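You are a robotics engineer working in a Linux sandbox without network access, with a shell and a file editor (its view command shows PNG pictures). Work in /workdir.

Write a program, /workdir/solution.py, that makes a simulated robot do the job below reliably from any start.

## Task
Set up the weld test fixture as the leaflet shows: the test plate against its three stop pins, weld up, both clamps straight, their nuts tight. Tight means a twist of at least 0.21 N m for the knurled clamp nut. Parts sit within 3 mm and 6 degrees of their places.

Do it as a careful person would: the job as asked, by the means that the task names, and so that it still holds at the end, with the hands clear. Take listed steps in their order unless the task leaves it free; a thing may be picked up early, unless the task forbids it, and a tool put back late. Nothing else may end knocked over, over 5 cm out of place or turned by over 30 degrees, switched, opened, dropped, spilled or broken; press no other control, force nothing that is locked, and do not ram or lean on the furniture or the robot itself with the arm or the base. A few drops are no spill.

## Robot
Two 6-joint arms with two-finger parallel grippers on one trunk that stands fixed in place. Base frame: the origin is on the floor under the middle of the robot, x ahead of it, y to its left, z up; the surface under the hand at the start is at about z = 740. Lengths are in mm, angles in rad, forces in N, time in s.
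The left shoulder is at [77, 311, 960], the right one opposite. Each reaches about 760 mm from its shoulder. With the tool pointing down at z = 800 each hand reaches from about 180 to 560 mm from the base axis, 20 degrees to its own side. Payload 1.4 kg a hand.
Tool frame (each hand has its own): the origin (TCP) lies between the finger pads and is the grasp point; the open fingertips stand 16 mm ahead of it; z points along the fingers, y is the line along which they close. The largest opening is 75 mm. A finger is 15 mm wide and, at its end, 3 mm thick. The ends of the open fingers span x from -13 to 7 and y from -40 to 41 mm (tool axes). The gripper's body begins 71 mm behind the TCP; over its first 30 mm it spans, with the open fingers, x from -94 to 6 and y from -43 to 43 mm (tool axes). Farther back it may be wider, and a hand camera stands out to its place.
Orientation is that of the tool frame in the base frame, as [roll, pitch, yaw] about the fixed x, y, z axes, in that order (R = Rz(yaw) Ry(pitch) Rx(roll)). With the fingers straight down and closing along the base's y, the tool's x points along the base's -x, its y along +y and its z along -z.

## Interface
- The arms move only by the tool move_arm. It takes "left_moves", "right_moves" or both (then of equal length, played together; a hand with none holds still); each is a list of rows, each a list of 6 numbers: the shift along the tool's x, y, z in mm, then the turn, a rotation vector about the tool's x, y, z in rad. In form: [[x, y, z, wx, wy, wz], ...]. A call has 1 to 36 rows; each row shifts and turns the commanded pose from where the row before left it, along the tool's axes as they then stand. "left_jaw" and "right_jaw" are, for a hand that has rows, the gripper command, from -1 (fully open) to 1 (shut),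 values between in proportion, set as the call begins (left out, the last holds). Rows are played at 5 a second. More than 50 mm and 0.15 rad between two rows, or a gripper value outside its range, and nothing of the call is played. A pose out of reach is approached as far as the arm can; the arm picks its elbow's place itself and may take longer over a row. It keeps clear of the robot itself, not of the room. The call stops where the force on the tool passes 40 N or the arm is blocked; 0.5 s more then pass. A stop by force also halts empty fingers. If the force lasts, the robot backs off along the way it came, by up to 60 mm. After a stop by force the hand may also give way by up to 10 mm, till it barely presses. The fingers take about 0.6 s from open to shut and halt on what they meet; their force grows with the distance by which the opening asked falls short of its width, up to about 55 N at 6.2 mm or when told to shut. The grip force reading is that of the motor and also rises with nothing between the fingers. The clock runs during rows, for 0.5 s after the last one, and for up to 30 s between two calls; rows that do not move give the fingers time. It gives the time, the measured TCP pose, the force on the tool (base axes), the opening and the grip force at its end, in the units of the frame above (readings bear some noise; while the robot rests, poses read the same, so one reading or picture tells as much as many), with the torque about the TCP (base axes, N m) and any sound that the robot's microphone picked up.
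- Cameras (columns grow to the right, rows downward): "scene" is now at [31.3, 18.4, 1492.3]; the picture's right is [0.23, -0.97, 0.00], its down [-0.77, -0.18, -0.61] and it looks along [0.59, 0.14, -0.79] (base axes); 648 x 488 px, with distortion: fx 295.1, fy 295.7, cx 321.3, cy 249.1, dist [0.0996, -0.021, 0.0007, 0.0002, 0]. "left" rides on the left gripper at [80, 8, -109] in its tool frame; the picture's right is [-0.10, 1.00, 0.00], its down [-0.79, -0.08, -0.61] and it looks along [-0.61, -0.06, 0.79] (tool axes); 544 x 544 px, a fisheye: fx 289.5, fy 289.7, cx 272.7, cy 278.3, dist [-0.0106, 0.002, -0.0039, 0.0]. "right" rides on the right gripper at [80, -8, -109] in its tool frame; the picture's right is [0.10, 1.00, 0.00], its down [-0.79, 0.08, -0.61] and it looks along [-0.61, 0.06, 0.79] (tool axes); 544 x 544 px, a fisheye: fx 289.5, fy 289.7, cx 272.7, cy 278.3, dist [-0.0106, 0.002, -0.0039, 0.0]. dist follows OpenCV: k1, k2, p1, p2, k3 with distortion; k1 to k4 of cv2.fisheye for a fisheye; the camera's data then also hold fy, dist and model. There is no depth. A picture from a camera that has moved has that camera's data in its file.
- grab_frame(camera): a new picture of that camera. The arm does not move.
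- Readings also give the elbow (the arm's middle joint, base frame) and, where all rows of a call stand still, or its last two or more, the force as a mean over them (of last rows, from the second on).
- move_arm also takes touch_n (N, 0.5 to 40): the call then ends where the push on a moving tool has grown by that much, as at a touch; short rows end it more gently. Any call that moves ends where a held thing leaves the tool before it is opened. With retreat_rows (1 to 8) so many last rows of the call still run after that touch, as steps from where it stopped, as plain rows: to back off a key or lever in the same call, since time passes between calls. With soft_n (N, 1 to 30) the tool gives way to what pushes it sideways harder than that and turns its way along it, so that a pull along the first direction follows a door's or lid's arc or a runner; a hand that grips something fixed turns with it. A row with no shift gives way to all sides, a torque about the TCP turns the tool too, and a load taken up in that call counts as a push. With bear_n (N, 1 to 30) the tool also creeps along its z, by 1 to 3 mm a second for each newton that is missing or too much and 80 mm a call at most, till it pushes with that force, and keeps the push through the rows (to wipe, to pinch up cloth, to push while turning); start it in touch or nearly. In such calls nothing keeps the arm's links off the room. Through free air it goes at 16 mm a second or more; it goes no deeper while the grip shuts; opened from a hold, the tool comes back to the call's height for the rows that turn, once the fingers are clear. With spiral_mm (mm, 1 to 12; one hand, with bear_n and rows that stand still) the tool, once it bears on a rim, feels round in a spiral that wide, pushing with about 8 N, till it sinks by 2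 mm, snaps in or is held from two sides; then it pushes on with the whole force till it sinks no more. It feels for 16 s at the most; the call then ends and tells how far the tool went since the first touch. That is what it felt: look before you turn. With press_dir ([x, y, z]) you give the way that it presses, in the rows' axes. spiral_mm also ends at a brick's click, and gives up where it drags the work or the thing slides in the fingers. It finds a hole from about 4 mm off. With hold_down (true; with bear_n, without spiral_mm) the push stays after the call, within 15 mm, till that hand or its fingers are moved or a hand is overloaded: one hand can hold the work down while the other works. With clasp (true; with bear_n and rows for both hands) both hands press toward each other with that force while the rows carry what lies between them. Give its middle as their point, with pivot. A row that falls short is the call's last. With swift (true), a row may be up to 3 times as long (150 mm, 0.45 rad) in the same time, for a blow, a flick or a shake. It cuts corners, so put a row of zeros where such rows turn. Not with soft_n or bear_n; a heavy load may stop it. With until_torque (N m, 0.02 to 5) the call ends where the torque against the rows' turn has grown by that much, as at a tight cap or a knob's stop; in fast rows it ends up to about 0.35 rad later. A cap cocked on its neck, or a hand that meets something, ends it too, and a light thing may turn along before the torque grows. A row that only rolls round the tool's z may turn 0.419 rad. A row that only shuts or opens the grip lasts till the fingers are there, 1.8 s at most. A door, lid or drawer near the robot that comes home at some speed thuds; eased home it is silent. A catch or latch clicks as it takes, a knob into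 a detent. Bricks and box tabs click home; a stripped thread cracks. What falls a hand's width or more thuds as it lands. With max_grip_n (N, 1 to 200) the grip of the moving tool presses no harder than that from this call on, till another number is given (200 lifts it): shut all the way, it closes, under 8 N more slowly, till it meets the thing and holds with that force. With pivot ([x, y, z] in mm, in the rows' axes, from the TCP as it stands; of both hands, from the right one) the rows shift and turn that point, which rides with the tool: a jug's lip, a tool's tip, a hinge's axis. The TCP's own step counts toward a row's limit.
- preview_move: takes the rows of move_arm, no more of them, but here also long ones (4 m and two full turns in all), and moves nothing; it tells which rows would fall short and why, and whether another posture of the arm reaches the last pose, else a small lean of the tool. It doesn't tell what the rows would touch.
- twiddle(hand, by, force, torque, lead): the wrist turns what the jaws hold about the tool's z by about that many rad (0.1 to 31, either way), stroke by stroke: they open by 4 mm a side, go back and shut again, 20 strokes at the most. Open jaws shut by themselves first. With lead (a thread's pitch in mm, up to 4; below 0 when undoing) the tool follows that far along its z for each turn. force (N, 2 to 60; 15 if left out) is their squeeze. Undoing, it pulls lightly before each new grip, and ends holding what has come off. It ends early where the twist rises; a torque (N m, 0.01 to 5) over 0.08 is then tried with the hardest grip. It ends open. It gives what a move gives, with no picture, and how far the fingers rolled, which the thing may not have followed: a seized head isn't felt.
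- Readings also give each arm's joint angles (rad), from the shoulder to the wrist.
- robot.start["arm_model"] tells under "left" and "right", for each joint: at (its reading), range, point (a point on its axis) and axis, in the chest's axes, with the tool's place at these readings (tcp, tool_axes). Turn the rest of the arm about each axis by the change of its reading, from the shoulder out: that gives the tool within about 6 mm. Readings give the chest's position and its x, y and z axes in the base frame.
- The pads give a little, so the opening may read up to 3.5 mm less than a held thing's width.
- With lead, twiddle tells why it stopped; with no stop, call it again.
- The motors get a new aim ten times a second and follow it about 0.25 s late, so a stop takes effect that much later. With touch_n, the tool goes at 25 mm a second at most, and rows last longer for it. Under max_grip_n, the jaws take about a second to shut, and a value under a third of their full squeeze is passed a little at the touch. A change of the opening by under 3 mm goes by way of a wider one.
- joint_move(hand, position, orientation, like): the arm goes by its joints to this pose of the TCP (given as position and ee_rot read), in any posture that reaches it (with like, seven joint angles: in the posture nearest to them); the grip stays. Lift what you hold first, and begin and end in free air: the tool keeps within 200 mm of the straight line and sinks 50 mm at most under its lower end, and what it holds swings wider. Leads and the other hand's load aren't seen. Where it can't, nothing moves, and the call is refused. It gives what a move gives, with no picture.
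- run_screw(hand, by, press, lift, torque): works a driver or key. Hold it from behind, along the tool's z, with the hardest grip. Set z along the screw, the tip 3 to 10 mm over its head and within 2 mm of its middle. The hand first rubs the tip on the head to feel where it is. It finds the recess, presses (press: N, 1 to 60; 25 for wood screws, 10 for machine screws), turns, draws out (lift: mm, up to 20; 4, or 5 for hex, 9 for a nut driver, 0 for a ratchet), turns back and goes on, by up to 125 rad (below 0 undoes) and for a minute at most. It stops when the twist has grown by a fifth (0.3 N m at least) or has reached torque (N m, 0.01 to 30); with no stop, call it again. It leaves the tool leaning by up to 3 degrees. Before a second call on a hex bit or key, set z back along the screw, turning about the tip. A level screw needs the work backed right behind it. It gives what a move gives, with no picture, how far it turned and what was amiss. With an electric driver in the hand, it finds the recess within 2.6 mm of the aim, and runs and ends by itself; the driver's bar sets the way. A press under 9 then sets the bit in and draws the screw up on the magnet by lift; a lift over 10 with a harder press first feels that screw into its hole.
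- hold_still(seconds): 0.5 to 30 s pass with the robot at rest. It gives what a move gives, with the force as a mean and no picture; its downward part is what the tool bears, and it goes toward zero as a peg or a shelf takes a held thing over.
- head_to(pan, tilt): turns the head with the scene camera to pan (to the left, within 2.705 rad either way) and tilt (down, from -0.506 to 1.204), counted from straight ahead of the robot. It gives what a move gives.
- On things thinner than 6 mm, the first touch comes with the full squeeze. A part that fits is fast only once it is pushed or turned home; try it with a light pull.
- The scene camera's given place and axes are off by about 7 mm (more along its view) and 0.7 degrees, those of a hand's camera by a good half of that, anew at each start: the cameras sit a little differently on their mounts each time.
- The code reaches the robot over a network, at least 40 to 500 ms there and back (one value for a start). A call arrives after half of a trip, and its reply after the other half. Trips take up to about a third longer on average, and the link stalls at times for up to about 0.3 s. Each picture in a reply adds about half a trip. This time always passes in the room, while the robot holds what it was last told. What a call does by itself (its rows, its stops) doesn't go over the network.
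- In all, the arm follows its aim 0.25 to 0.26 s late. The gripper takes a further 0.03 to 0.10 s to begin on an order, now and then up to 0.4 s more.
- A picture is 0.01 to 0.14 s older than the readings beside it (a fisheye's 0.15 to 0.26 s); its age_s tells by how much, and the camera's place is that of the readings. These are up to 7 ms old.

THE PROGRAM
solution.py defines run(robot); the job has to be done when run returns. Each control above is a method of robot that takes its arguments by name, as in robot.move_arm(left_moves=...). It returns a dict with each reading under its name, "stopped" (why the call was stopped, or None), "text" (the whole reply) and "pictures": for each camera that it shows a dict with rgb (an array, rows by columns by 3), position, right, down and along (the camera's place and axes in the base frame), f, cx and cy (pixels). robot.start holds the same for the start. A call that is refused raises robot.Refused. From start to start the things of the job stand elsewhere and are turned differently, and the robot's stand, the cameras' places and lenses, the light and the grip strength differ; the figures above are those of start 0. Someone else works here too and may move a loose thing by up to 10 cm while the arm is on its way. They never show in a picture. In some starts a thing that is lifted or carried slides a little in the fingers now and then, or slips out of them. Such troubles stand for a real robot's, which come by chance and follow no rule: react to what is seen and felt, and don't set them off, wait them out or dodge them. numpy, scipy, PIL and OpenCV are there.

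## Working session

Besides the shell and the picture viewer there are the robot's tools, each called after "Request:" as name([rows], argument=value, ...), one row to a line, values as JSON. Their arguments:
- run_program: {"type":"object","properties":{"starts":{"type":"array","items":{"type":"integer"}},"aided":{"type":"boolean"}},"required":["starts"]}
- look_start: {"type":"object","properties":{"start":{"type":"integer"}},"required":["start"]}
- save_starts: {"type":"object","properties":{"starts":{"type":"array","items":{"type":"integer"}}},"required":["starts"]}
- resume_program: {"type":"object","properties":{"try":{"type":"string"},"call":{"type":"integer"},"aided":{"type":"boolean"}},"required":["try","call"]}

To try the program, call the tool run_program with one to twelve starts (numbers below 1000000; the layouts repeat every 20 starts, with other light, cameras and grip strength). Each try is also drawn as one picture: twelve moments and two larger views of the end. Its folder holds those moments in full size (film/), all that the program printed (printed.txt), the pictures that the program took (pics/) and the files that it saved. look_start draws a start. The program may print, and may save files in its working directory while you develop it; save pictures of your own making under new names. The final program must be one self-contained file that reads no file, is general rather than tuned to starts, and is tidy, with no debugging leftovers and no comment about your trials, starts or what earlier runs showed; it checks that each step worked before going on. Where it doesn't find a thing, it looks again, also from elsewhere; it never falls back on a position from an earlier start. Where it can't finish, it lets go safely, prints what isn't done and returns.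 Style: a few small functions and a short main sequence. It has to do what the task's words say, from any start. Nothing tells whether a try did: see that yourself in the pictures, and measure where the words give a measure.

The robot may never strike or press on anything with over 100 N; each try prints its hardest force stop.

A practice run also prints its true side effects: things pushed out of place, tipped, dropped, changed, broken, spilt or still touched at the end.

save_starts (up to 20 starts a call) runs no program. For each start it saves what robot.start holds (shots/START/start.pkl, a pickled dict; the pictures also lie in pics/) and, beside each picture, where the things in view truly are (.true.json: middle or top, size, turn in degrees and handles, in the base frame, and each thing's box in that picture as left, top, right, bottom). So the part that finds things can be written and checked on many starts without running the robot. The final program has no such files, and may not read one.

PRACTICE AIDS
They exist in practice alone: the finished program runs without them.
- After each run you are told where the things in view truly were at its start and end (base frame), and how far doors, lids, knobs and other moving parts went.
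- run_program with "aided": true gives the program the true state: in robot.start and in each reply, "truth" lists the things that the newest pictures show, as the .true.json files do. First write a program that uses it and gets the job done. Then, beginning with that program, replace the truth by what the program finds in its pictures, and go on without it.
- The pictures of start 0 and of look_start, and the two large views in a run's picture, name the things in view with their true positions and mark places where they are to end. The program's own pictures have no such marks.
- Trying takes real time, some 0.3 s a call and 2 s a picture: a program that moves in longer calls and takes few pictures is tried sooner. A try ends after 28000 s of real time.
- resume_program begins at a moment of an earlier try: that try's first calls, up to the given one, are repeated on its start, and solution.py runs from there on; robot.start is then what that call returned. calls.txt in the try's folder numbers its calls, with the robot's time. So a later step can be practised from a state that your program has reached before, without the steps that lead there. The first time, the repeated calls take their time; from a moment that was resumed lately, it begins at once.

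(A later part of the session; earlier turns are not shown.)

```bash
cd /workdir && cat src/jj_shield.py
```

```text
# ---------------------------------------------------------------- the shield and its stand

SHIELD_GRIP, SHIELD_ENDS = np.array([-58., 0., 58.]), np.array([(-75., 0, 0), (75., 0, 0)])
SHIELD_HOLDS = pinching(SHIELD_GRIP, 0, np.arange(45, 79, 3) * DEG)
SHIELD_LEANS = (0, -.04, .04, -.085, .085)


def grip_shield(cell, part, onward=0.):
    """Shuts the wide-open jaws on one end of the shield, which turns it as far as reach demands; gives its stand."""
    arm, (flip, turn) = cell.right, grid((0, np.pi), np.arange(-45, 46, 2) * DEG)
    pivots = np.minimum(31 / np.tan(np.abs(turn)) - 75, 20)
    starts = np.array([flat(yaw=f) @ turned(np.eye(4), UP * t, np.array([x, 0, 0])) for f, t, x in zip(flip, turn, pivots)])
    cost = effort(cell, arm, plumb(part.T) @ starts[:, None] @ SHIELD_HOLDS, 75, cell.without(part))
    cost += (turn[:, None] / .22) ** 2 + onward
    start, hold = np.unravel_index(cost.argmin(), cost.shape)
    #D note("  shield plan %.1f turn %.0f" % (cost.min(), turn[start] / DEG), ht(plumb(part.T) @ starts[start] @ SHIELD_HOLDS[hold]))
    if cost.min() > 2 * HARD or not upright(part):
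        raise Trouble("the shield cannot be gripped as it lies")
    stand = next((b for b in cell.things if b.kind == "stand" and norm(b.T[:2, 3] - part.T[:2, 3]) < 45), None)
    grip(cell, arm, part, starts[start] @ SHIELD_HOLDS[hold], 75, (WIDTH["shield"], 10))
    arm.grip = inv(SHIELD_HOLDS[hold])
    arm.estimate()
    if stand:
        cell.displaced.setdefault(stand, stand.T)
        stand.T = flat(*part.T[:2, 3], stand.T[2, 3], yaw_of(part.T))
    return stand


def drag_stand(cell, stand, liking):
    """Slides the stand by the gripped shield, by the best-liked shift that room and reach allow."""
    arm, things = cell.right, cell.without(stand, cell.right.held)
    rim = at_height(apply(stand.T, stand.solids[0].points)[:, :2], BENCH_Z + 4)

    def merit(shift):
        room = gap(np.vstack(np.linspace(rim, rim + shift, 7)[1:]), things)
        return liking(shift) + 5 * min(room, 8) - min(effort(cell, arm, shifted(arm.T, shift), 10, things), 99)

    shift = max(grid(range(-120, 121, 10), range(-120, 121, 15), [0]).T, key=merit)
    arm.reach(shifted(arm.T, shift))
    #D note("  DRAG", shift, arm.held.T[:2, 3] - stand.T[:2, 3], arm.force)
    stand.T = flat(*arm.held.T[:2, 3], stand.T[2, 3], yaw_of(arm.held.T))


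def make_room(cell, part):
    """Slides the shield aside with its stand if it bars the hand's way to the part, or its view; tells whether it did."""
    shield = next(b for b in cell.things if b.kind == "shield")
    if not shield.holder or norm(shield.middle - part.middle) > 200:
        return False
    pair, points = together(cell, shield), patch_of(part.middle - 6 * UP, part.solids[0].radius)
    _, arm, tool, opening = best_of(rough_holds(cell, part, cell.without(part, *pair)))

    def freedom(shift):
        shifts, eye = shift + at_height(circle(8, sides=4), 0), (raised(tool, 20) @ arm.mount)[:3, 3]
        hidden = np.mean([cast(eye - s, unit(points - eye), pair)[0] < norm(points - eye) for s in shifts])
        return min(cell.clearance(arm, shifted(tool, -shifts), opening, pair, floor=0).min(), 5) - 30 * hidden

    #D note("  freedom %.1f" % freedom(np.zeros(3)))
    if freedom(np.zeros(3)) > -14:
        return False
    drag_stand(cell, grip_shield(cell, shield), lambda shift: freedom(shift) - norm(shift) / 20)
    let_go(cell.right, 20)
    shield.T, shield.holder = raised(pair[-1].T, -14), pair[-1]
    return True


def take_shield(cell, part, onward):
    """Lifts the shield out, leaving the stand where the push that turns it back will bring it home."""
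    stand = grip_shield(cell, part, onward)
    if stand:
        home = cell.displaced[stand]
        way = home[:3, 3] - stand.T[:3, 3] - (35 * abs(turn_from(home, stand)), 0, 0)
        drag_stand(cell, stand, lambda shift: -max(norm(shift - way), 12) / 3 - norm(shift) / 20)
    lift(cell.right, 30)


def straddling(cell, part, seat):
    """The right hand's pose, and its opening, in which the fingers loosely hold the seated shield plumb."""
    turn, tilt = grid(np.arange(0, 46, 2) * DEG, np.arange(56, 80, 3) * DEG)
    tools = pinching(apply(seat, SHIELD_GRIP + 5 * UP - np.outer(np.tan(turn), (0, 6.5, 0))), yaw_of(seat) - turn, tilt)
    cost = effort(cell, cell.right, tools, 16, cell.without(part)) + 8 * turn
    #D note("  straddle", cost.min(), ht(tools[cost.argmin()]))
    return tools[cost.argmin()], 4.5 + 16 * np.tan(turn[cost.argmin()])


def lodge(cell, arm, goal):
    """Feels the leaning shield's lower edge into the slot's mouth, right corner first; tells whether the slot holds it."""
    part, axes, corners = arm.held, cell.fixture.T[:3, :3], apply(goal, SHIELD_ENDS)
    landing, aim, pull, skew = np.array([3.5, 7.]), np.array([2., 7., 5.]), 5., 0.

    def go(step, pitch=4., yaw=-.7, press=2.):
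        lag = reached() - aim
        press += .3 * max(lag[0], 0) + max(reached()[2], 0)
        aim[:] += (*step, np.clip(lag[2] - press, max(-2, -9 - aim[2]), 0))
        T = shifted(turned(goal, axes @ (pitch, 0, yaw + skew) * DEG, corners[0]), axes @ aim)
        arm.move(T @ inv(arm.grip), step=2, turn=.01, free=False)
        #D note("  lodge", aim, pitch, yaw, "->", reached(), tw(goal, part.T)[3:], arm.force)

    def reached():
        return (apply(part.T, SHIELD_ENDS[0]) - corners[0]) @ axes

    def seen():
        """How far the sheet is behind the slot at its right and its left end, and how far to the left of its place."""
        measure(cell, arm, 1.)
        slot = apply(inv(part.T), corners)
        #D note("     seen", slot[:, 1], "%.1f" % -slot[:, 0].mean(), "depth", slot[:, 2])
        return *slot[:, 1], -slot[:, 0].mean()

    go((0, 0), press=-np.inf)
    seen()
    for _ in range(5):  # down onto the rail behind the slot
        go(.6 * (landing - reached()[:2]))
    right, left, along = seen()
    while right > 1.6 and aim[0] > -20:  # back until the corner is in the slot
        go((-2.5, 0))
        right, left, along = seen()
    for _ in range(4):  # along to the slot's end, and rocking the other corner down
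        if abs(right) > 2.2 or along < -2.5:
            break
        go((-3 - aim[0], 0), press=3.5)
        go((0, 0), press=3.5)
        go((0, -pull - aim[1]))
        for pitch, yaw in ((3, 0), (2, -.7), (1.5, 1), (.5, -.7), (0, 1), (0, 0)):
            go((0, .4), pitch, yaw)
        right, left, along = seen()
        if abs(right) < 1.8 and abs(left) < 2.5 and -2.5 < along < .6:
            return True
        pull, skew = pull + max(along + 1, 0), skew + .4 * left
    return False


def stances(seat):
    """The ways in which the shield may stand: in its slot, with one or both ends on the rail, or beside the rail."""
    twists = [(0, 0, 0, lean, 0, 0) for lean in SHIELD_LEANS]
    twists += [(x, 0, z, lean, pitch, 0) for x, z, pitch in ((0, RAIL_TOP, 0), (3, 6.3, -.085), (-3, 6.3, .085)) for lean in (-.04, .04)]
    twists += [(0, 12 * side, 0, lean * side, 0, 0) for side in (1, -1) for lean in (.05, .17)]
    return [nudged(seat, twist) for twist in np.array(twists)]


def sighted(cell, part, seat):
    """Looks how the shield stands at the rail: where its lower corners are, and which of them are in the slot."""
    views, fits = [cell.look(arm) for arm in cell.arms], []
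    inspect(cell, part, stances(seat), 2., 2., views)
    ends = apply(inv(seat) @ part.T, SHIELD_ENDS)
    inside = np.all(np.abs(ends[:, 1:]) < 6, 1)
    #D note("  ends", ends.ravel(), tw(seat, part.T))
    if inside.all():  # the slot leaves it little else than to lean
        for part.T in stances(seat)[:len(SHIELD_LEANS)]:
            fits.append((Fit(views, [part], cell.things, np.array([1, .3, 0, .04, 0, 0]), frame=raised(seat, 6)).count, part.T))
        part.T = best_of(fits)[1]
        #D note("  leans", ["%d/%.1f" % (c, twist_between(seat, T)[3] / DEG) for c, T in sorted(fits, key=lambda f: f[0])[::2]])
    return ends, inside


def tip_up(cell, arm, seat):
    """Tips the lodged shield upright between the loosened fingers; if it does not sink into the slot, grips it again."""
    part, lodged, foot, arm.held = arm.held, arm.T, arm.held.T[:3, 3], None
    tool, opening = straddling(cell, part, seat)
    arm.move(lodged, step=2, free=False)
    arm.set_jaws(opening + 2)
    arm.move(tool, step=2, turn=.02, free=False)
    #D note("  uprighted", tw(tool, arm.T), arm.force)
    with contextlib.suppress(Lost):
        if sighted(cell, part, seat)[1].any():
            return True
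        lodged = shifted(lodged, part.T[:3, 3] - foot)
    arm.move(lodged, step=2, turn=.02, free=False)
    arm.held = part
    arm.set_jaws(0)
    return False


def set_shield(cell, part, seat):
    """Lodges the shield in the slot, leaning as far as reach demands, and lets it sink in."""
    arm, leans = cell.right, np.arange(4, 36, 2) * DEG
    goals = np.array([raised(seat, RAIL_TOP) @ pose(rot((-lean, 0, 0))) for lean in leans])
    if not arm.held:
        take_shield(cell, part, np.min(effort(cell, arm, goals @ SHIELD_HOLDS[:, None], 16, cell.without(part)) + leans * 12, 1))
    goal = goals[np.argmin(effort(cell, arm, goals @ inv(arm.grip), 16, cell.without(part)) + leans * 12)]
    #D note("  lean", tw(seat, goal))
    hover(cell, arm, goal, 12)
    if not (lodge(cell, arm, goal) and tip_up(cell, arm, seat)):
        lift(arm, goal[2, 3] + 25 - part.T[2, 3])
        raise Trouble("the shield has missed its slot")


def seat_shield(cell, part, seat):
    """Pushes the shield along while an end rides on the rail, and stands it plumb with the fingers astride it."""
    arm, (astride, opening) = cell.right, straddling(cell, part, seat)
    tool, balance = astride if norm(arm.T[:3, 3] - astride[:3, 3]) < 15 else None, 1.1 * DEG
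    for attempt in range(30):
        ends, inside = sighted(cell, part, seat)
        riding, lean = inside @ (1, -1), twist_between(seat, part.T)[3]
        if not inside.any():
            break
        if tool is not None and not riding and abs(lean - balance) > (.9 + .02 * attempt) * DEG:
            tool = shifted(tool, seat[:3, 1] * np.clip(50 * (lean - balance), -2.5, 2.5))
            arm.move(tool, step=1, free=False)
        elif tool is not None:
            let_go(arm, 18)
            tool = None
        elif riding:
            push(cell, part, (76 * riding, -5, 30), yaw_of(cell.fixture.T) - riding * np.pi / 2, abs(ends[:, 0].mean()) + 4,
                 riding * np.array([70, 80, 90]))
        elif abs(lean) < 2.7 * DEG:
            return
        else:
            balance = np.clip(balance - np.sign(lean) * .4 * DEG, -1.5 * DEG, 2 * DEG)
            cell.travel(arm, raised(astride, 25), opening + 20)
            watch(cell, arm, part)
            cell.look(arm)
            tool = arm.reach(astride)
            arm.set_jaws(opening + 2)
    raise Trouble("the shield does not stand plumb in its slot")


def turn_back(cell, stand, home):
    """Pushes the shield's stand round again if the grip on the shield has turned it much."""
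    guesses = [stand.T, home]
    for _ in range(4):
        inspect(cell, stand, guesses, 8., views=[look_closely(cell, patch_of(stand.T[:3, 3], 80))])
        turn, side = turn_from(home, stand), -np.sign(stand.T[0, 1])
        #D note("  STAND", tw(home, stand.T))
        if abs(turn) < 18 * DEG:
            return
        end = side * np.sign(turn)
        push(cell, stand, (72 * end, 22 * side, -6), yaw_of(stand.T) - side * np.pi / 2 - turn / 3, 115 * (abs(turn) - .15))
        guesses = [turned(stand.T, -UP * turn * share, apply(stand.T, (-40 * end, 0, 0))) for share in (.25, .5, .75, 1)]
    raise Trouble("the shield's stand is still turned")
```

```bash
cd /workdir && cat src/i_handling.py src/ii_dislodging.py
```

```text
# ---------------------------------------------------------------- handling parts

def least_share(part):
    """How much of a part's edges must agree with the pictures: less for grey steel, which is faint in shadow."""
    return .3 if part.kind == "washer" else .43


def refit(cell, views, bodies, spread, rise=0.):
    """Fits resting bodies, as one, to pictures. Gives the share of edges that agree, or 0 and leaves the poses."""
    before, last = [body.T for body in bodies], bodies[-1]
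    turn = 0 if last.kind in ROUND and upright(last) else spread / 70
    askew = abs(last.T[2, 2]) < .99999
    lean, enough = .03 * (askew or last.kind == "shield"), min(least_share(last), .36 if askew and last.kind != "shield" else 1)
    fit = Fit(views, bodies, cell.things, np.array([spread, spread, rise, lean, lean, turn]), frame=pose(p=last.T[:3, 3]))
    #D note("  refit", last.kind, "%.2f/%d" % (fit.share, fit.count), fit.change * U6, last.T[:3, 3])
    if fit.share < enough:
        for body, T in zip(bodies, before):
            body.T = T
    return fit.share * (fit.share >= enough)


def measure(cell, arm, spread):
    """Fits the held part to pictures from both hands, which tells how it sits in the fingers."""
    views, part, pinch = [cell.look(arm.other), cell.look(arm)], arm.held, arm.T @ pose(p=PINCH)
    best, start = (least_share(part), None), part.T
    for scale, slide, swing in [(spread, 0, 0), *itertools.product([3], (0, 5, 10), (0, -.2, .2)), (10, 0, 0)]:
        part.T = turned(raised(start, -slide), arm.T[:3, 1] * swing, pinch[:3, 3])
        fit = Fit(views, [part], cell.things, scale * np.array([1, .7, 1, .005, .02, .005]), frame=pinch)
        if fit.share > best[0]:
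            #D note("  measure", part.kind, scale, slide, swing, "%.2f/%d" % (fit.share, fit.count), tw(start, part.T))
            best = fit.share + .1, part.T
        if best[0] > .75:
            break
    if best[1] is None:
        arm.estimate()
        raise Trouble(f"the {part.kind} has shifted in the fingers")
    arm.grip = inv(arm.T) @ best[1]
    arm.estimate()


def grip(cell, arm, part, hold, opening, widths):
    """Comes down on a resting part, looking on the way, and shuts the jaws, which must halt within some widths."""
    def tool(height=0.):
        return raised((plumb(part.T) if part.holder or part.kind == "shield" else part.T) @ hold, height)

    clear = apply(part.T, part.outline())[:, 2].max() - apply(tool(), PINCH)[2] + 9
    for height, spread in ((65, 7), (clear, 2.5)):
        cell.travel(arm, tool(height), opening)
        views = [cell.look(arm)]
        held_fast = part.holder and refit(cell, views, together(cell, part), spread, 1.2)
        if not (refit(cell, views, [part], .8) if held_fast else refit(cell, views, [part], spread, 1.2)):
            raise Lost(part)
    arm.move(tool(clear), tool(4), step=8, rest=1)
    arm.reach(tool())
    #D note("  at grasp", tw(tool(), arm.T), arm.force)
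    arm.set_jaws(0)
    #D note("  closed", tw(tool(), arm.T), arm.force, arm.opening)
    if not max(widths[0] - 4, .8) < arm.opening < widths[-1] + 3.5:
        raise Lost(part)
    arm.held, arm.grip, arm.least_opening = part, inv(arm.T) @ part.T, max(.7 * arm.opening - 2, .8)
    arm.grip[1, 3] -= apply(arm.grip, part.solids[0].middle)[1] * (part.kind in ROUND)
    part.holder, part.last_rest = None, part.T


def lift(arm, height):
    part = arm.held
    arm.move(raised(arm.T, height), step=4, free=False)
    if arm.stopped:
        let_go(arm)
        raise Trouble(f"the {part.kind} is caught")


def let_go(arm, room=8.):
    arm.held = None
    arm.set_jaws(min(arm.opening + 1.5 + room, 75), max_grip_n=200)
    arm.move(raised(arm.T, 35), step=8, free=False)


def set_down(arm, goal):
    """Lowers the held part until it rests, and lets go of it."""
    part = arm.held
    arm.move(raised(goal, -2) @ inv(arm.grip), step=2.5, free=False)
    #D note("  set down", tw(goal, part.T), arm.force)
    let_go(arm)
    part.T = goal


def put_aside(cell, arm):
    """Lays what the hand holds on a free spot of the bench, tipped so that a flat part will fall flat."""
    part, things, axis = arm.held, cell.without(arm.held), arm.held.T[:3, 2]
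    tip = unit(np.cross(axis, UP)) * min(np.arccos(.9999 * axis[2]), .9) * (part.kind not in ROUND)
    goals = shifted(YAWS @ resting(part, rot(tip) @ part.T[:3, :3]), free_spot(things))
    goal = goals[effort(cell, arm, goals @ inv(arm.grip), arm.opening + 10, things).argmin()]
    cell.travel(arm, raised(goal, 15) @ inv(arm.grip))
    set_down(arm, goal)


def bring(cell, part, goals, dislike=0.):
    """Picks the part up in a hold that reaches one of the goals; gives the arm and that goal."""
    for _ in range(8):
        if make_room(cell, part) or dislodge(cell, part):
            continue
        arm, hold, part.T, end, last = plan(cell, part, goals, dislike)
        grip(cell, arm, part, hold, open_width(part), [WIDTH[part.kind]])
        lift(arm, 18)
        if last:
            return arm, end
        cell.travel(arm, raised(end, 15) @ inv(arm.grip))
        set_down(arm, end)
    raise Trouble(f"the {part.kind} could not be brought within reach")


def hover(cell, arm, goal, height):
    """Holds the part over its goal, in view of both hands."""
    cell.travel(arm, raised(goal, height + 6) @ inv(arm.grip))
    watch(cell, arm, arm.held)
    measure(cell, arm, 1.5)


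def steady(cell, arm, goal, height):
    """Moves the held part to just over its goal, and sees where it has truly got to."""
    arm.move(raised(goal, height) @ inv(arm.grip), step=5, rest=1)
    measure(cell, arm, .7)


STAR = [np.zeros(2), *circle(1.6, sides=5)[[0, 2, 4, 1, 3]], *circle(2.8, sides=7)[[0, 2, 4, 6, 1, 3, 5]]]


def rub(arm, goal, level, depth):
    """Presses the held part toward a depth and slides it to and fro over its goal until it has sunk below a level."""
    aim = np.zeros(2)
    for target in STAR:
        for _ in range(3):
            arm.move(shifted(goal, (*aim, depth)) @ inv(arm.grip), step=2.5, free=False)
            offset = arm.held.T[:3, 3] - goal[:3, 3]
            #D note("  rub", level, aim, tw(goal, arm.held.T), arm.force)
            if offset[2] < level:
                return True
            aim = np.clip(aim + np.clip(target - offset[:2], -2, 2), -7, 7)
            if norm(target - offset[:2]) < .8:
                break
    return False


def mate(cell, arm, goal, entry):
    """Fits the held part into its hole or over its stud, which it meets at a height over the goal, and pushes it home."""
    part = arm.held
    hover(cell, arm, goal, entry + 4)
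    for _ in range(5):
        steady(cell, arm, goal, entry + 4)
        #D note("  hover", tw(goal, part.T), arm.force)
        if rub(arm, goal, entry - 1.7, entry - 6) and rub(arm, goal, 4, -2):
            let_go(arm)
            part.T = goal
            return
        lift(arm, goal[2, 3] + entry + 3 - part.T[2, 3])
    raise Trouble(f"the {part.kind} does not go in")


def inspect(cell, part, guesses, spread, rise=0., views=None):
    """Fits a resting part to pictures, by default from both hands, from whichever guess suits best."""
    views, results = views or [cell.look(arm) for arm in cell.arms], []
    for part.T in guesses:
        results.append((refit(cell, views, [part], spread, rise), part.T))
    share, part.T = max(results, key=lambda result: result[0])
    if not share:
        raise Lost(part)


NOSE = np.array([-3.6, 0., 15.4])  # the edge of the shut fingertips that leads when the tool leans forward


def plan_push(cell, part, point, bearing, distance, angles, tilts):
    """The effort, arm and turn of the shut fingers, among some angles to the push and some tilts, that push most easily."""
    way, start = flat(yaw=bearing)[:3, 0], apply(part.T, point)
    off, tilt = grid(angles, tilts) * DEG
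    lead = 2.65 * np.abs(np.sin(off)) + np.maximum(2.2 * np.cos(off), -18 * np.cos(off))
    tools = aimed(-np.outer(lead, way), bearing + off, tilt) @ pose(p=-NOSE)
    cost = np.array([sum(effort(cell, arm, shifted(tools, start + way * s), 0, cell.things if s < 0 else cell.without(part))
                         for s in (-6, *range(10, int(distance), 10), distance)) + off ** 2 for arm in cell.arms])
    return cost.min(), cell.arms[cost.min(1).argmin()], tools[cost.min(0).argmin()]


def push(cell, part, point, bearing, distance, angles=range(-60, 61, 6), tilts=range(45, 76, 3), slant=0.):
    """Pushes with shut fingertips on a point in the part's frame."""
    way, start = flat(yaw=bearing)[:3, 0], apply(part.T, point)
    cost, arm, tool = plan_push(cell, part, point, bearing, distance, angles, tilts)
    #D note("  push", part.kind, arm.side, "%.1f mm cost %.1f" % (distance, cost), ht(tool))
    if cost > 2 * HARD:
        raise Trouble(f"the {part.kind} cannot be pushed into place")
    cell.travel(arm, shifted(tool, start - 7 * way + 20 * UP), 0)
    watch(cell, arm, part)
    cell.look(arm)
    arm.move(shifted(tool, start - 5 * way), step=6, rest=1)
    stroke, aim = apply(flat(yaw=bearing), (1, slant, 0)), distance - 1
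    arm.move(shifted(tool, start - way), shifted(tool, start + aim * stroke), step=1.5, free=False)
    for _ in range(4):
        short = distance - (apply(arm.T, NOSE) - apply(tool, NOSE) - start) @ way
        #D note("  short %.1f" % short)
        if short < .4 or arm.stopped:
            break
        aim += min(short, 1.)
        arm.move(shifted(tool, start + aim * stroke), free=False)
    #D note("  pushed", tw(shifted(tool, start), arm.T), arm.force)
    back = shifted(tool, start + aim * (stroke - way) - 5 * way)
    arm.move(back, shifted(back, 35 * UP - 10 * way), step=6, free=False)


# ---------------------------------------------------------------- parts that lie awkwardly

def rough_holds(cell, part, things):
    """Ways of getting the fingers around a part, squarely or not: minus the effort, arm, tool pose and opening."""
    is_round, radius = part.kind in ROUND, part.solids[0].radius
    axis, corners = part.T[:3, 2 * is_round], apply(part.T, np.vstack([s.points for s in part.solids]))
    for turn, setback in grid(np.arange(0, 360, 6) * DEG, (-.35, 0, .35) if is_round else (0, .25)).T:
        heading, skew = np.arctan2(axis[1], axis[0]) + turn, wrap(turn, np.pi / (1 + is_round)) * norm(axis[:2])
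        frame = flat(*part.middle, heading) @ flat(-setback * radius)
        local = apply(inv(frame), corners)
        between = local[np.abs(local[:, 0]) < np.abs(local[:, 0]).min() + 8]
        high, middle, width = between.max(0), (between.min(0) + between.max(0)) / 2, np.ptp(between[:, 1])
        if width < 71 and abs(skew) < .7 and abs(wrap(heading)) < 2.2:
            rise, tilt = grid((-1, max(high[2] - middle[2] - 6, 0)), np.arange(6, 61, 3) * DEG)
            tools, opening = pinching(apply(frame, middle * (0, 1, 1) + np.outer(rise, UP)), heading, tilt), min(width + 8, 75)
            for arm in cell.arms:
                cost = np.max([effort(cell, arm, tools, w, things) for w in (opening, min(width, WIDTH[part.kind]))], 0) + rise / 4
                yield -cost.min() - (skew / .25) ** 2 - 3 * abs(setback), arm, tools[cost.argmin()], opening


def sliding(part, point, way):
    """The poses, mm by mm, of a part when a fingertip that does not slip moves one of its points."""
    T, solid = part.T, part.solids[0]
    while True:
        lever = np.cross(UP, T[:3, :3] @ (point - solid.middle))
        T = shifted(turned(T, UP * (lever @ way) / (.3 * solid.radius ** 2 + lever @ lever), apply(T, point)), way)
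        yield T


def shoves(cell, part):
    """Pushes that the part has room to follow: the effort of gripping it afterwards, its pose then, and the push."""
    things, outline = cell.without(part), part.outline()
    bottom, room = apply(part.T, outline)[:, 2].min(), min(gap(apply(part.T, outline), things), 0) - 1.5
    for bearing, aside in grid(np.arange(0, 360, 15) * DEG, (0,) if part.kind in ROUND else (-.7, 0, .7)).T:
        frame = flat(*part.middle, bearing) @ flat(-100, aside * part.solids[0].radius)
        way, start = frame[:3, 0], frame[:3, 3]
        depths = [cast(start + s * frame[:3, 1], way[None], [part])[0][0] for s in (-2, 2)]
        if np.isfinite(sum(depths)) and np.ptp(depths) < 4:
            point = apply(inv(part.T), (start + min(depths) * way) * (1, 1, 0) + (bottom + 10) * UP)
            for distance, T in zip((12, 24, 36, 48), itertools.islice(sliding(part, point, way), 11, None, 12)):
                if gap(apply(T, outline), things) < room:
                    break
                yield taking(cell, part, T)[1].min() + distance / 12, T, (point, bearing, distance)


def shove(cell, part, to_beat):
    """Pushes the part to where it is easier to grip, if there is such a push."""
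    fingers_as = range(-180, 180, 12), range(24, 55, 6)
    offers = sorted(shoves(cell, part), key=lambda offer: offer[0])[:30]
    merit, T, stroke = best_of([(-np.inf, None, None)] + [
        (-np.sqrt(min(after, 1e4)) - plan_push(cell, part, *stroke, *fingers_as)[0] / 3, T, stroke) for after, T, stroke in offers])
    #D note("  shove", merit, stroke, T is not None and tw(part.T, T))
    if merit ** 2 >= to_beat:
        return False
    push(cell, part, *stroke, *fingers_as)
    part.T = T
    return True


def dislodge(cell, part):
    """Gets a part that no hand can grip well to a better place; tells whether it has moved the part."""
    square = taking(cell, part, part.T)[1].min()
    if square < 8 or part.holder:
        return False
    ease, arm, tool, opening = best_of(rough_holds(cell, part, cell.without(part)))
    #D note("  dislodge square %.1f rough %.1f" % (square, -ease), arm.side, ht(tool), opening)
    least = min(square, -ease)
    if least < 14 or not shove(cell, part, least):
        if square < 3 - ease or -ease > 2 * HARD:
            return False
        grip(cell, arm, part, inv(part.T) @ tool, opening, (8, opening - 5))
        lift(arm, 30)
        put_aside(cell, arm)
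    if not is_there(cell, part):
        raise Lost(part)
    return True
```

```bash
cd /workdir && sleep 420; cat tmp/fake.out | tail; grep -E "STEP|TROUBLE" tmp/fake.log | tail -8
```

```text
Trying again: the nut is not where it was.
Trying again: the nut is not to be found.
Trying again: the nut is not to be found.
Trying again: the nut is not to be found.
Trying again: the nut is not to be found.
Stopped: the nut could not be set. Not done: nut, nut, shield
0 STEP washer [ 0. 78. 38.]
0 STEP washer [  0. -78.  38.]
0 STEP nut [ 0. 78. 46.]
0 TROUBLE the nut is not where it was ['do_step', 'tighten', 'run_down', 'check_round', 'inspect']
0 TROUBLE the nut is not to be found ['do_step', 'recover', 'find_again']
0 TROUBLE the nut is not to be found ['do_step', 'recover', 'find_again']
0 TROUBLE the nut is not to be found ['do_step', 'recover', 'find_again']
0 TROUBLE the nut is not to be found ['do_step', 'recover', 'find_again']
```

```bash
cd /workdir && grep -n "STEP nut" tmp/fake.log; awk '/STEP nut/{f=1} f' tmp/fake.log | grep -vE "travel|look " | head -70; grep -n -i "nut" dev/fake.py
```

```text
488:0 STEP nut [ 0. 78. 46.]
0 STEP nut [ 0. 78. 46.]
0   plan nut left take 0.2 on 0.2 direct 0.4 from [ 443 -269  751] h-54 t51 to [611 121 828] h-18 t51 True
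0   refit nut 0.98/85 [ 0.4  0.4 -0.   0.   0.  -0. ] [ 443.2 -269.   740. ]
0   refit nut 0.98/74 [-0.4 -0.4 -0.  -0.  -0.   0. ] [ 442.8 -269.4  739.9]
0   at grasp [-0.  -0.1 -0.  -0.   0.  -0. ] [0. 0. 0.]
0   closed [-0.  -0.1 -0.  -0.   0.  -0. ] [0. 0. 0.] 32.0
0   watch [np.int64(134), np.int64(44), np.int64(137)] 33
0   measure nut 1.5 0 0 0.91/76 [ 0.2  0.2 -0.  -0.   0.  -0. ]
0   measure nut 0.7 0 0 0.90/75 [-0.  0.  0.  0.  0. -0.]
0   hover [-0.1 -0.  15.5  0.   0.  -0. ] [0. 0. 0.]
0   rub 9.7 [0. 0.] [ 0.  -0.   5.4  0.   0.   0. ] [0. 0. 0.]
0   rub 4 [0. 0.] [ 0. -0. -2. -0.  0.  0.] [0. 0. 0.]
0   refit plate 0.97/235 [ 0.   0.1  0.   0.   0.  -0. ] [610.8  43.1 776. ]
0   gaps [0.3 0.3 0.3] [-0.  0.  0.  0.  0.  0.]
0   refit clamp 0.96/102 [ 0.   0.1 -0.  -0.   0.  -0.1] [610.8 121.1 788. ]
0   refit clamp 0.96/102 [ 0.   0.1 -0.  -0.   0.   2.5] [610.8 121.1 788. ]
0   clamp [ 0.   0.1 -0.  -0.   0.   2.5]
0   strokes 1 left 45.0 [ 42. -77.]
0   refit nut 0.17/13 [-0.1  0.  -3.4 -0.  -0.   0. ] [610.7 121.1 813.2]
0   stroke 0 h 8.6 [ 0.1 -0.1  0.1 -0.  -0.  -0. ] 0.5 32.0
0   stroke 1 h 8.1 [-0. -0. -0. -0.  0. -0.] 0.5 32.0
0   stroke 2 h 7.6 [-0.  0. -0. -0.  0. -0.] 0.5 32.0
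0   refit nut 0.18/13 [-0.1 -0.1 -2.1  0.  -0.  -0. ] [610.7 121.  813. ]
0   stroke 3 h 7.1 [ 0.  -0.1  0.1  0.  -0.  -0. ] 0.5 32.0
0   stroke 4 h 6.6 [-0.   0.1 -0.   0.  -0.   0. ] 0.5 32.0
0   stroke 5 h 6.1 [-0.  -0.1 -0.  -0.  -0.   0. ] 0.5 32.0
0   refit nut 0.20/15 [-0.1 -0.  -2.3 -0.  -0.  -0. ] [610.7 121.  811.3]
0   stroke 6 h 5.6 [ 0.  -0.1 -0.   0.   0.  -0. ] 0.5 32.0
0   stroke 7 h 5.1 [-0. -0. -0.  0. -0.  0.] 0.5 32.0
0   stroke 8 h 4.6 [-0. -0. -0.  0. -0.  0.] 0.5 32.0
0   refit nut 0.98/74 [ 0.1  0.1 -4.1  0.   0.  -0. ] [610.9 121.2 808. ]
0   stroke 9 h 0.0 [0.2 0.2 0.  0.  0.  0. ] 0.5 32.0
0   stroke 10 h 0.0 [ 0.1  0.3 -0.   0.   0.   0. ] 0.5 0.0
0   stroke 11 h 0.0 [ 0.   0.2 -0.   0.   0.   0. ] 0.5 0.0
0   refit nut 0.95/70 [ 0.1  0.1  0.  -0.   0.  -0. ] [610.9 121.1 808. ]
0   stroke 12 h 0.0 [ 0.2  0.2 -0.1 -0.   0.   0. ] 0.5 0.0
0   stroke 13 h 0.0 [ 0.1  0.3 -0.  -0.   0.   0. ] 0.5 0.0
0   stroke 14 h 0.0 [ 0.1  0.3  0.  -0.   0.   0. ] 0.5 0.0
0   refit nut 0.95/70 [ 0.1 -0.   0.1  0.  -0.  -0. ] [610.8 121.1 808.1]
0   stroke 15 h 0.1 [ 0.2  0.2 -0.  -0.   0.   0. ] 0.5 0.0
0   stroke 16 h 0.0 [ 0.1  0.3  0.  -0.   0.   0. ] 0.5 0.0
0   stroke 17 h 0.0 [ 0.1  0.3  0.  -0.   0.   0. ] 0.5 0.0
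0   refit nut 0.94/70 [ 0.1 -0.   0.1 -0.  -0.  -0. ] [610.9 121.  808.1]
0   stroke 18 h 0.1 [ 0.2  0.3 -0.1 -0.  -0.   0. ] 0.5 0.0
0   stroke 19 h 0.0 [ 0.1  0.2  0.  -0.   0.   0. ] 0.5 0.0
0   stroke 20 h 0.0 [ 0.1  0.3  0.  -0.  -0.   0. ] 0.5 0.0
0   refit nut 0.91/67 [ 0.2  0.1  0.  -0.   0.  -0. ] [610.9 121.1 808. ]
0   stroke 21 h 0.0 [ 0.2  0.2 -0.1 -0.  -0.   0. ] 0.5 0.0
0   stroke 22 h 0.0 [0.1 0.3 0.  0.  0.  0. ] 0.5 0.0
0   stroke 23 h 0.0 [ 0.1  0.3  0.  -0.   0.   0. ] 0.5 0.0
0   refit nut 0.95/70 [ 0.2  0.1  0.  -0.   0.  -0. ] [610.9 121.1 808. ]
0   stroke 24 h 0.0 [ 0.2  0.2 -0.1 -0.  -0.   0. ] 0.5 0.0
0   stroke 25 h 0.0 [0.1 0.3 0.  0.  0.  0. ] 0.5 0.0
0   stroke 26 h 0.0 [ 0.1  0.3  0.  -0.   0.   0. ] 0.5 0.0
0   refit nut 0.95/70 [ 0.2  0.   0.1 -0.   0.  -0. ] [610.9 121.1 808.1]
0   stroke 27 h 0.1 [ 0.2  0.3 -0.1 -0.  -0.   0. ] 0.5 0.0
0   stroke 28 h 0.0 [0.  0.2 0.  0.  0.  0. ] 0.5 0.0
0   stroke 29 h 0.0 [ 0.1  0.2 -0.  -0.   0.   0. ] 0.5 0.0
0   refit nut 0.95/70 [ 0.1  0.1  0.  -0.   0.  -0. ] [610.9 121.1 808. ]
0   stroke 30 h 0.0 [ 0.1  0.3 -0.1 -0.  -0.   0. ] 0.5 0.0
0   stroke 31 h 0.0 [ 0.1  0.3 -0.   0.   0.   0. ] 0.5 0.0
0   stroke 32 h 0.0 [ 0.1  0.2 -0.   0.   0.   0. ] 0.5 0.0
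0   refit nut 0.95/70 [ 0.2  0.1  0.  -0.   0.  -0. ] [610.9 121.1 808. ]
0   stroke 33 h 0.0 [ 0.1  0.3 -0.1 -0.  -0.   0. ] 0.5 0.0
0   stroke 34 h 0.0 [ 0.1  0.2 -0.   0.  -0.   0. ] 0.5 0.0
0   stroke 35 h 0.0 [ 0.1  0.2 -0.   0.  -0.   0. ] 0.5 0.0
0   refit nut 0.94/69 [ 0.1  0.1  0.  -0.  -0.  -0. ] [610.9 121.1 808. ]
0   stroke 36 h 0.0 [0.1 0.3 0.  0.  0.  0. ] 0.5 0.0
0   stroke 37 h 0.0 [ 0.1  0.2  0.  -0.  -0.   0. ] 0.5 0.0
0   stroke 38 h 0.0 [ 0.   0.2  0.   0.  -0.   0. ] 0.5 0.0
```

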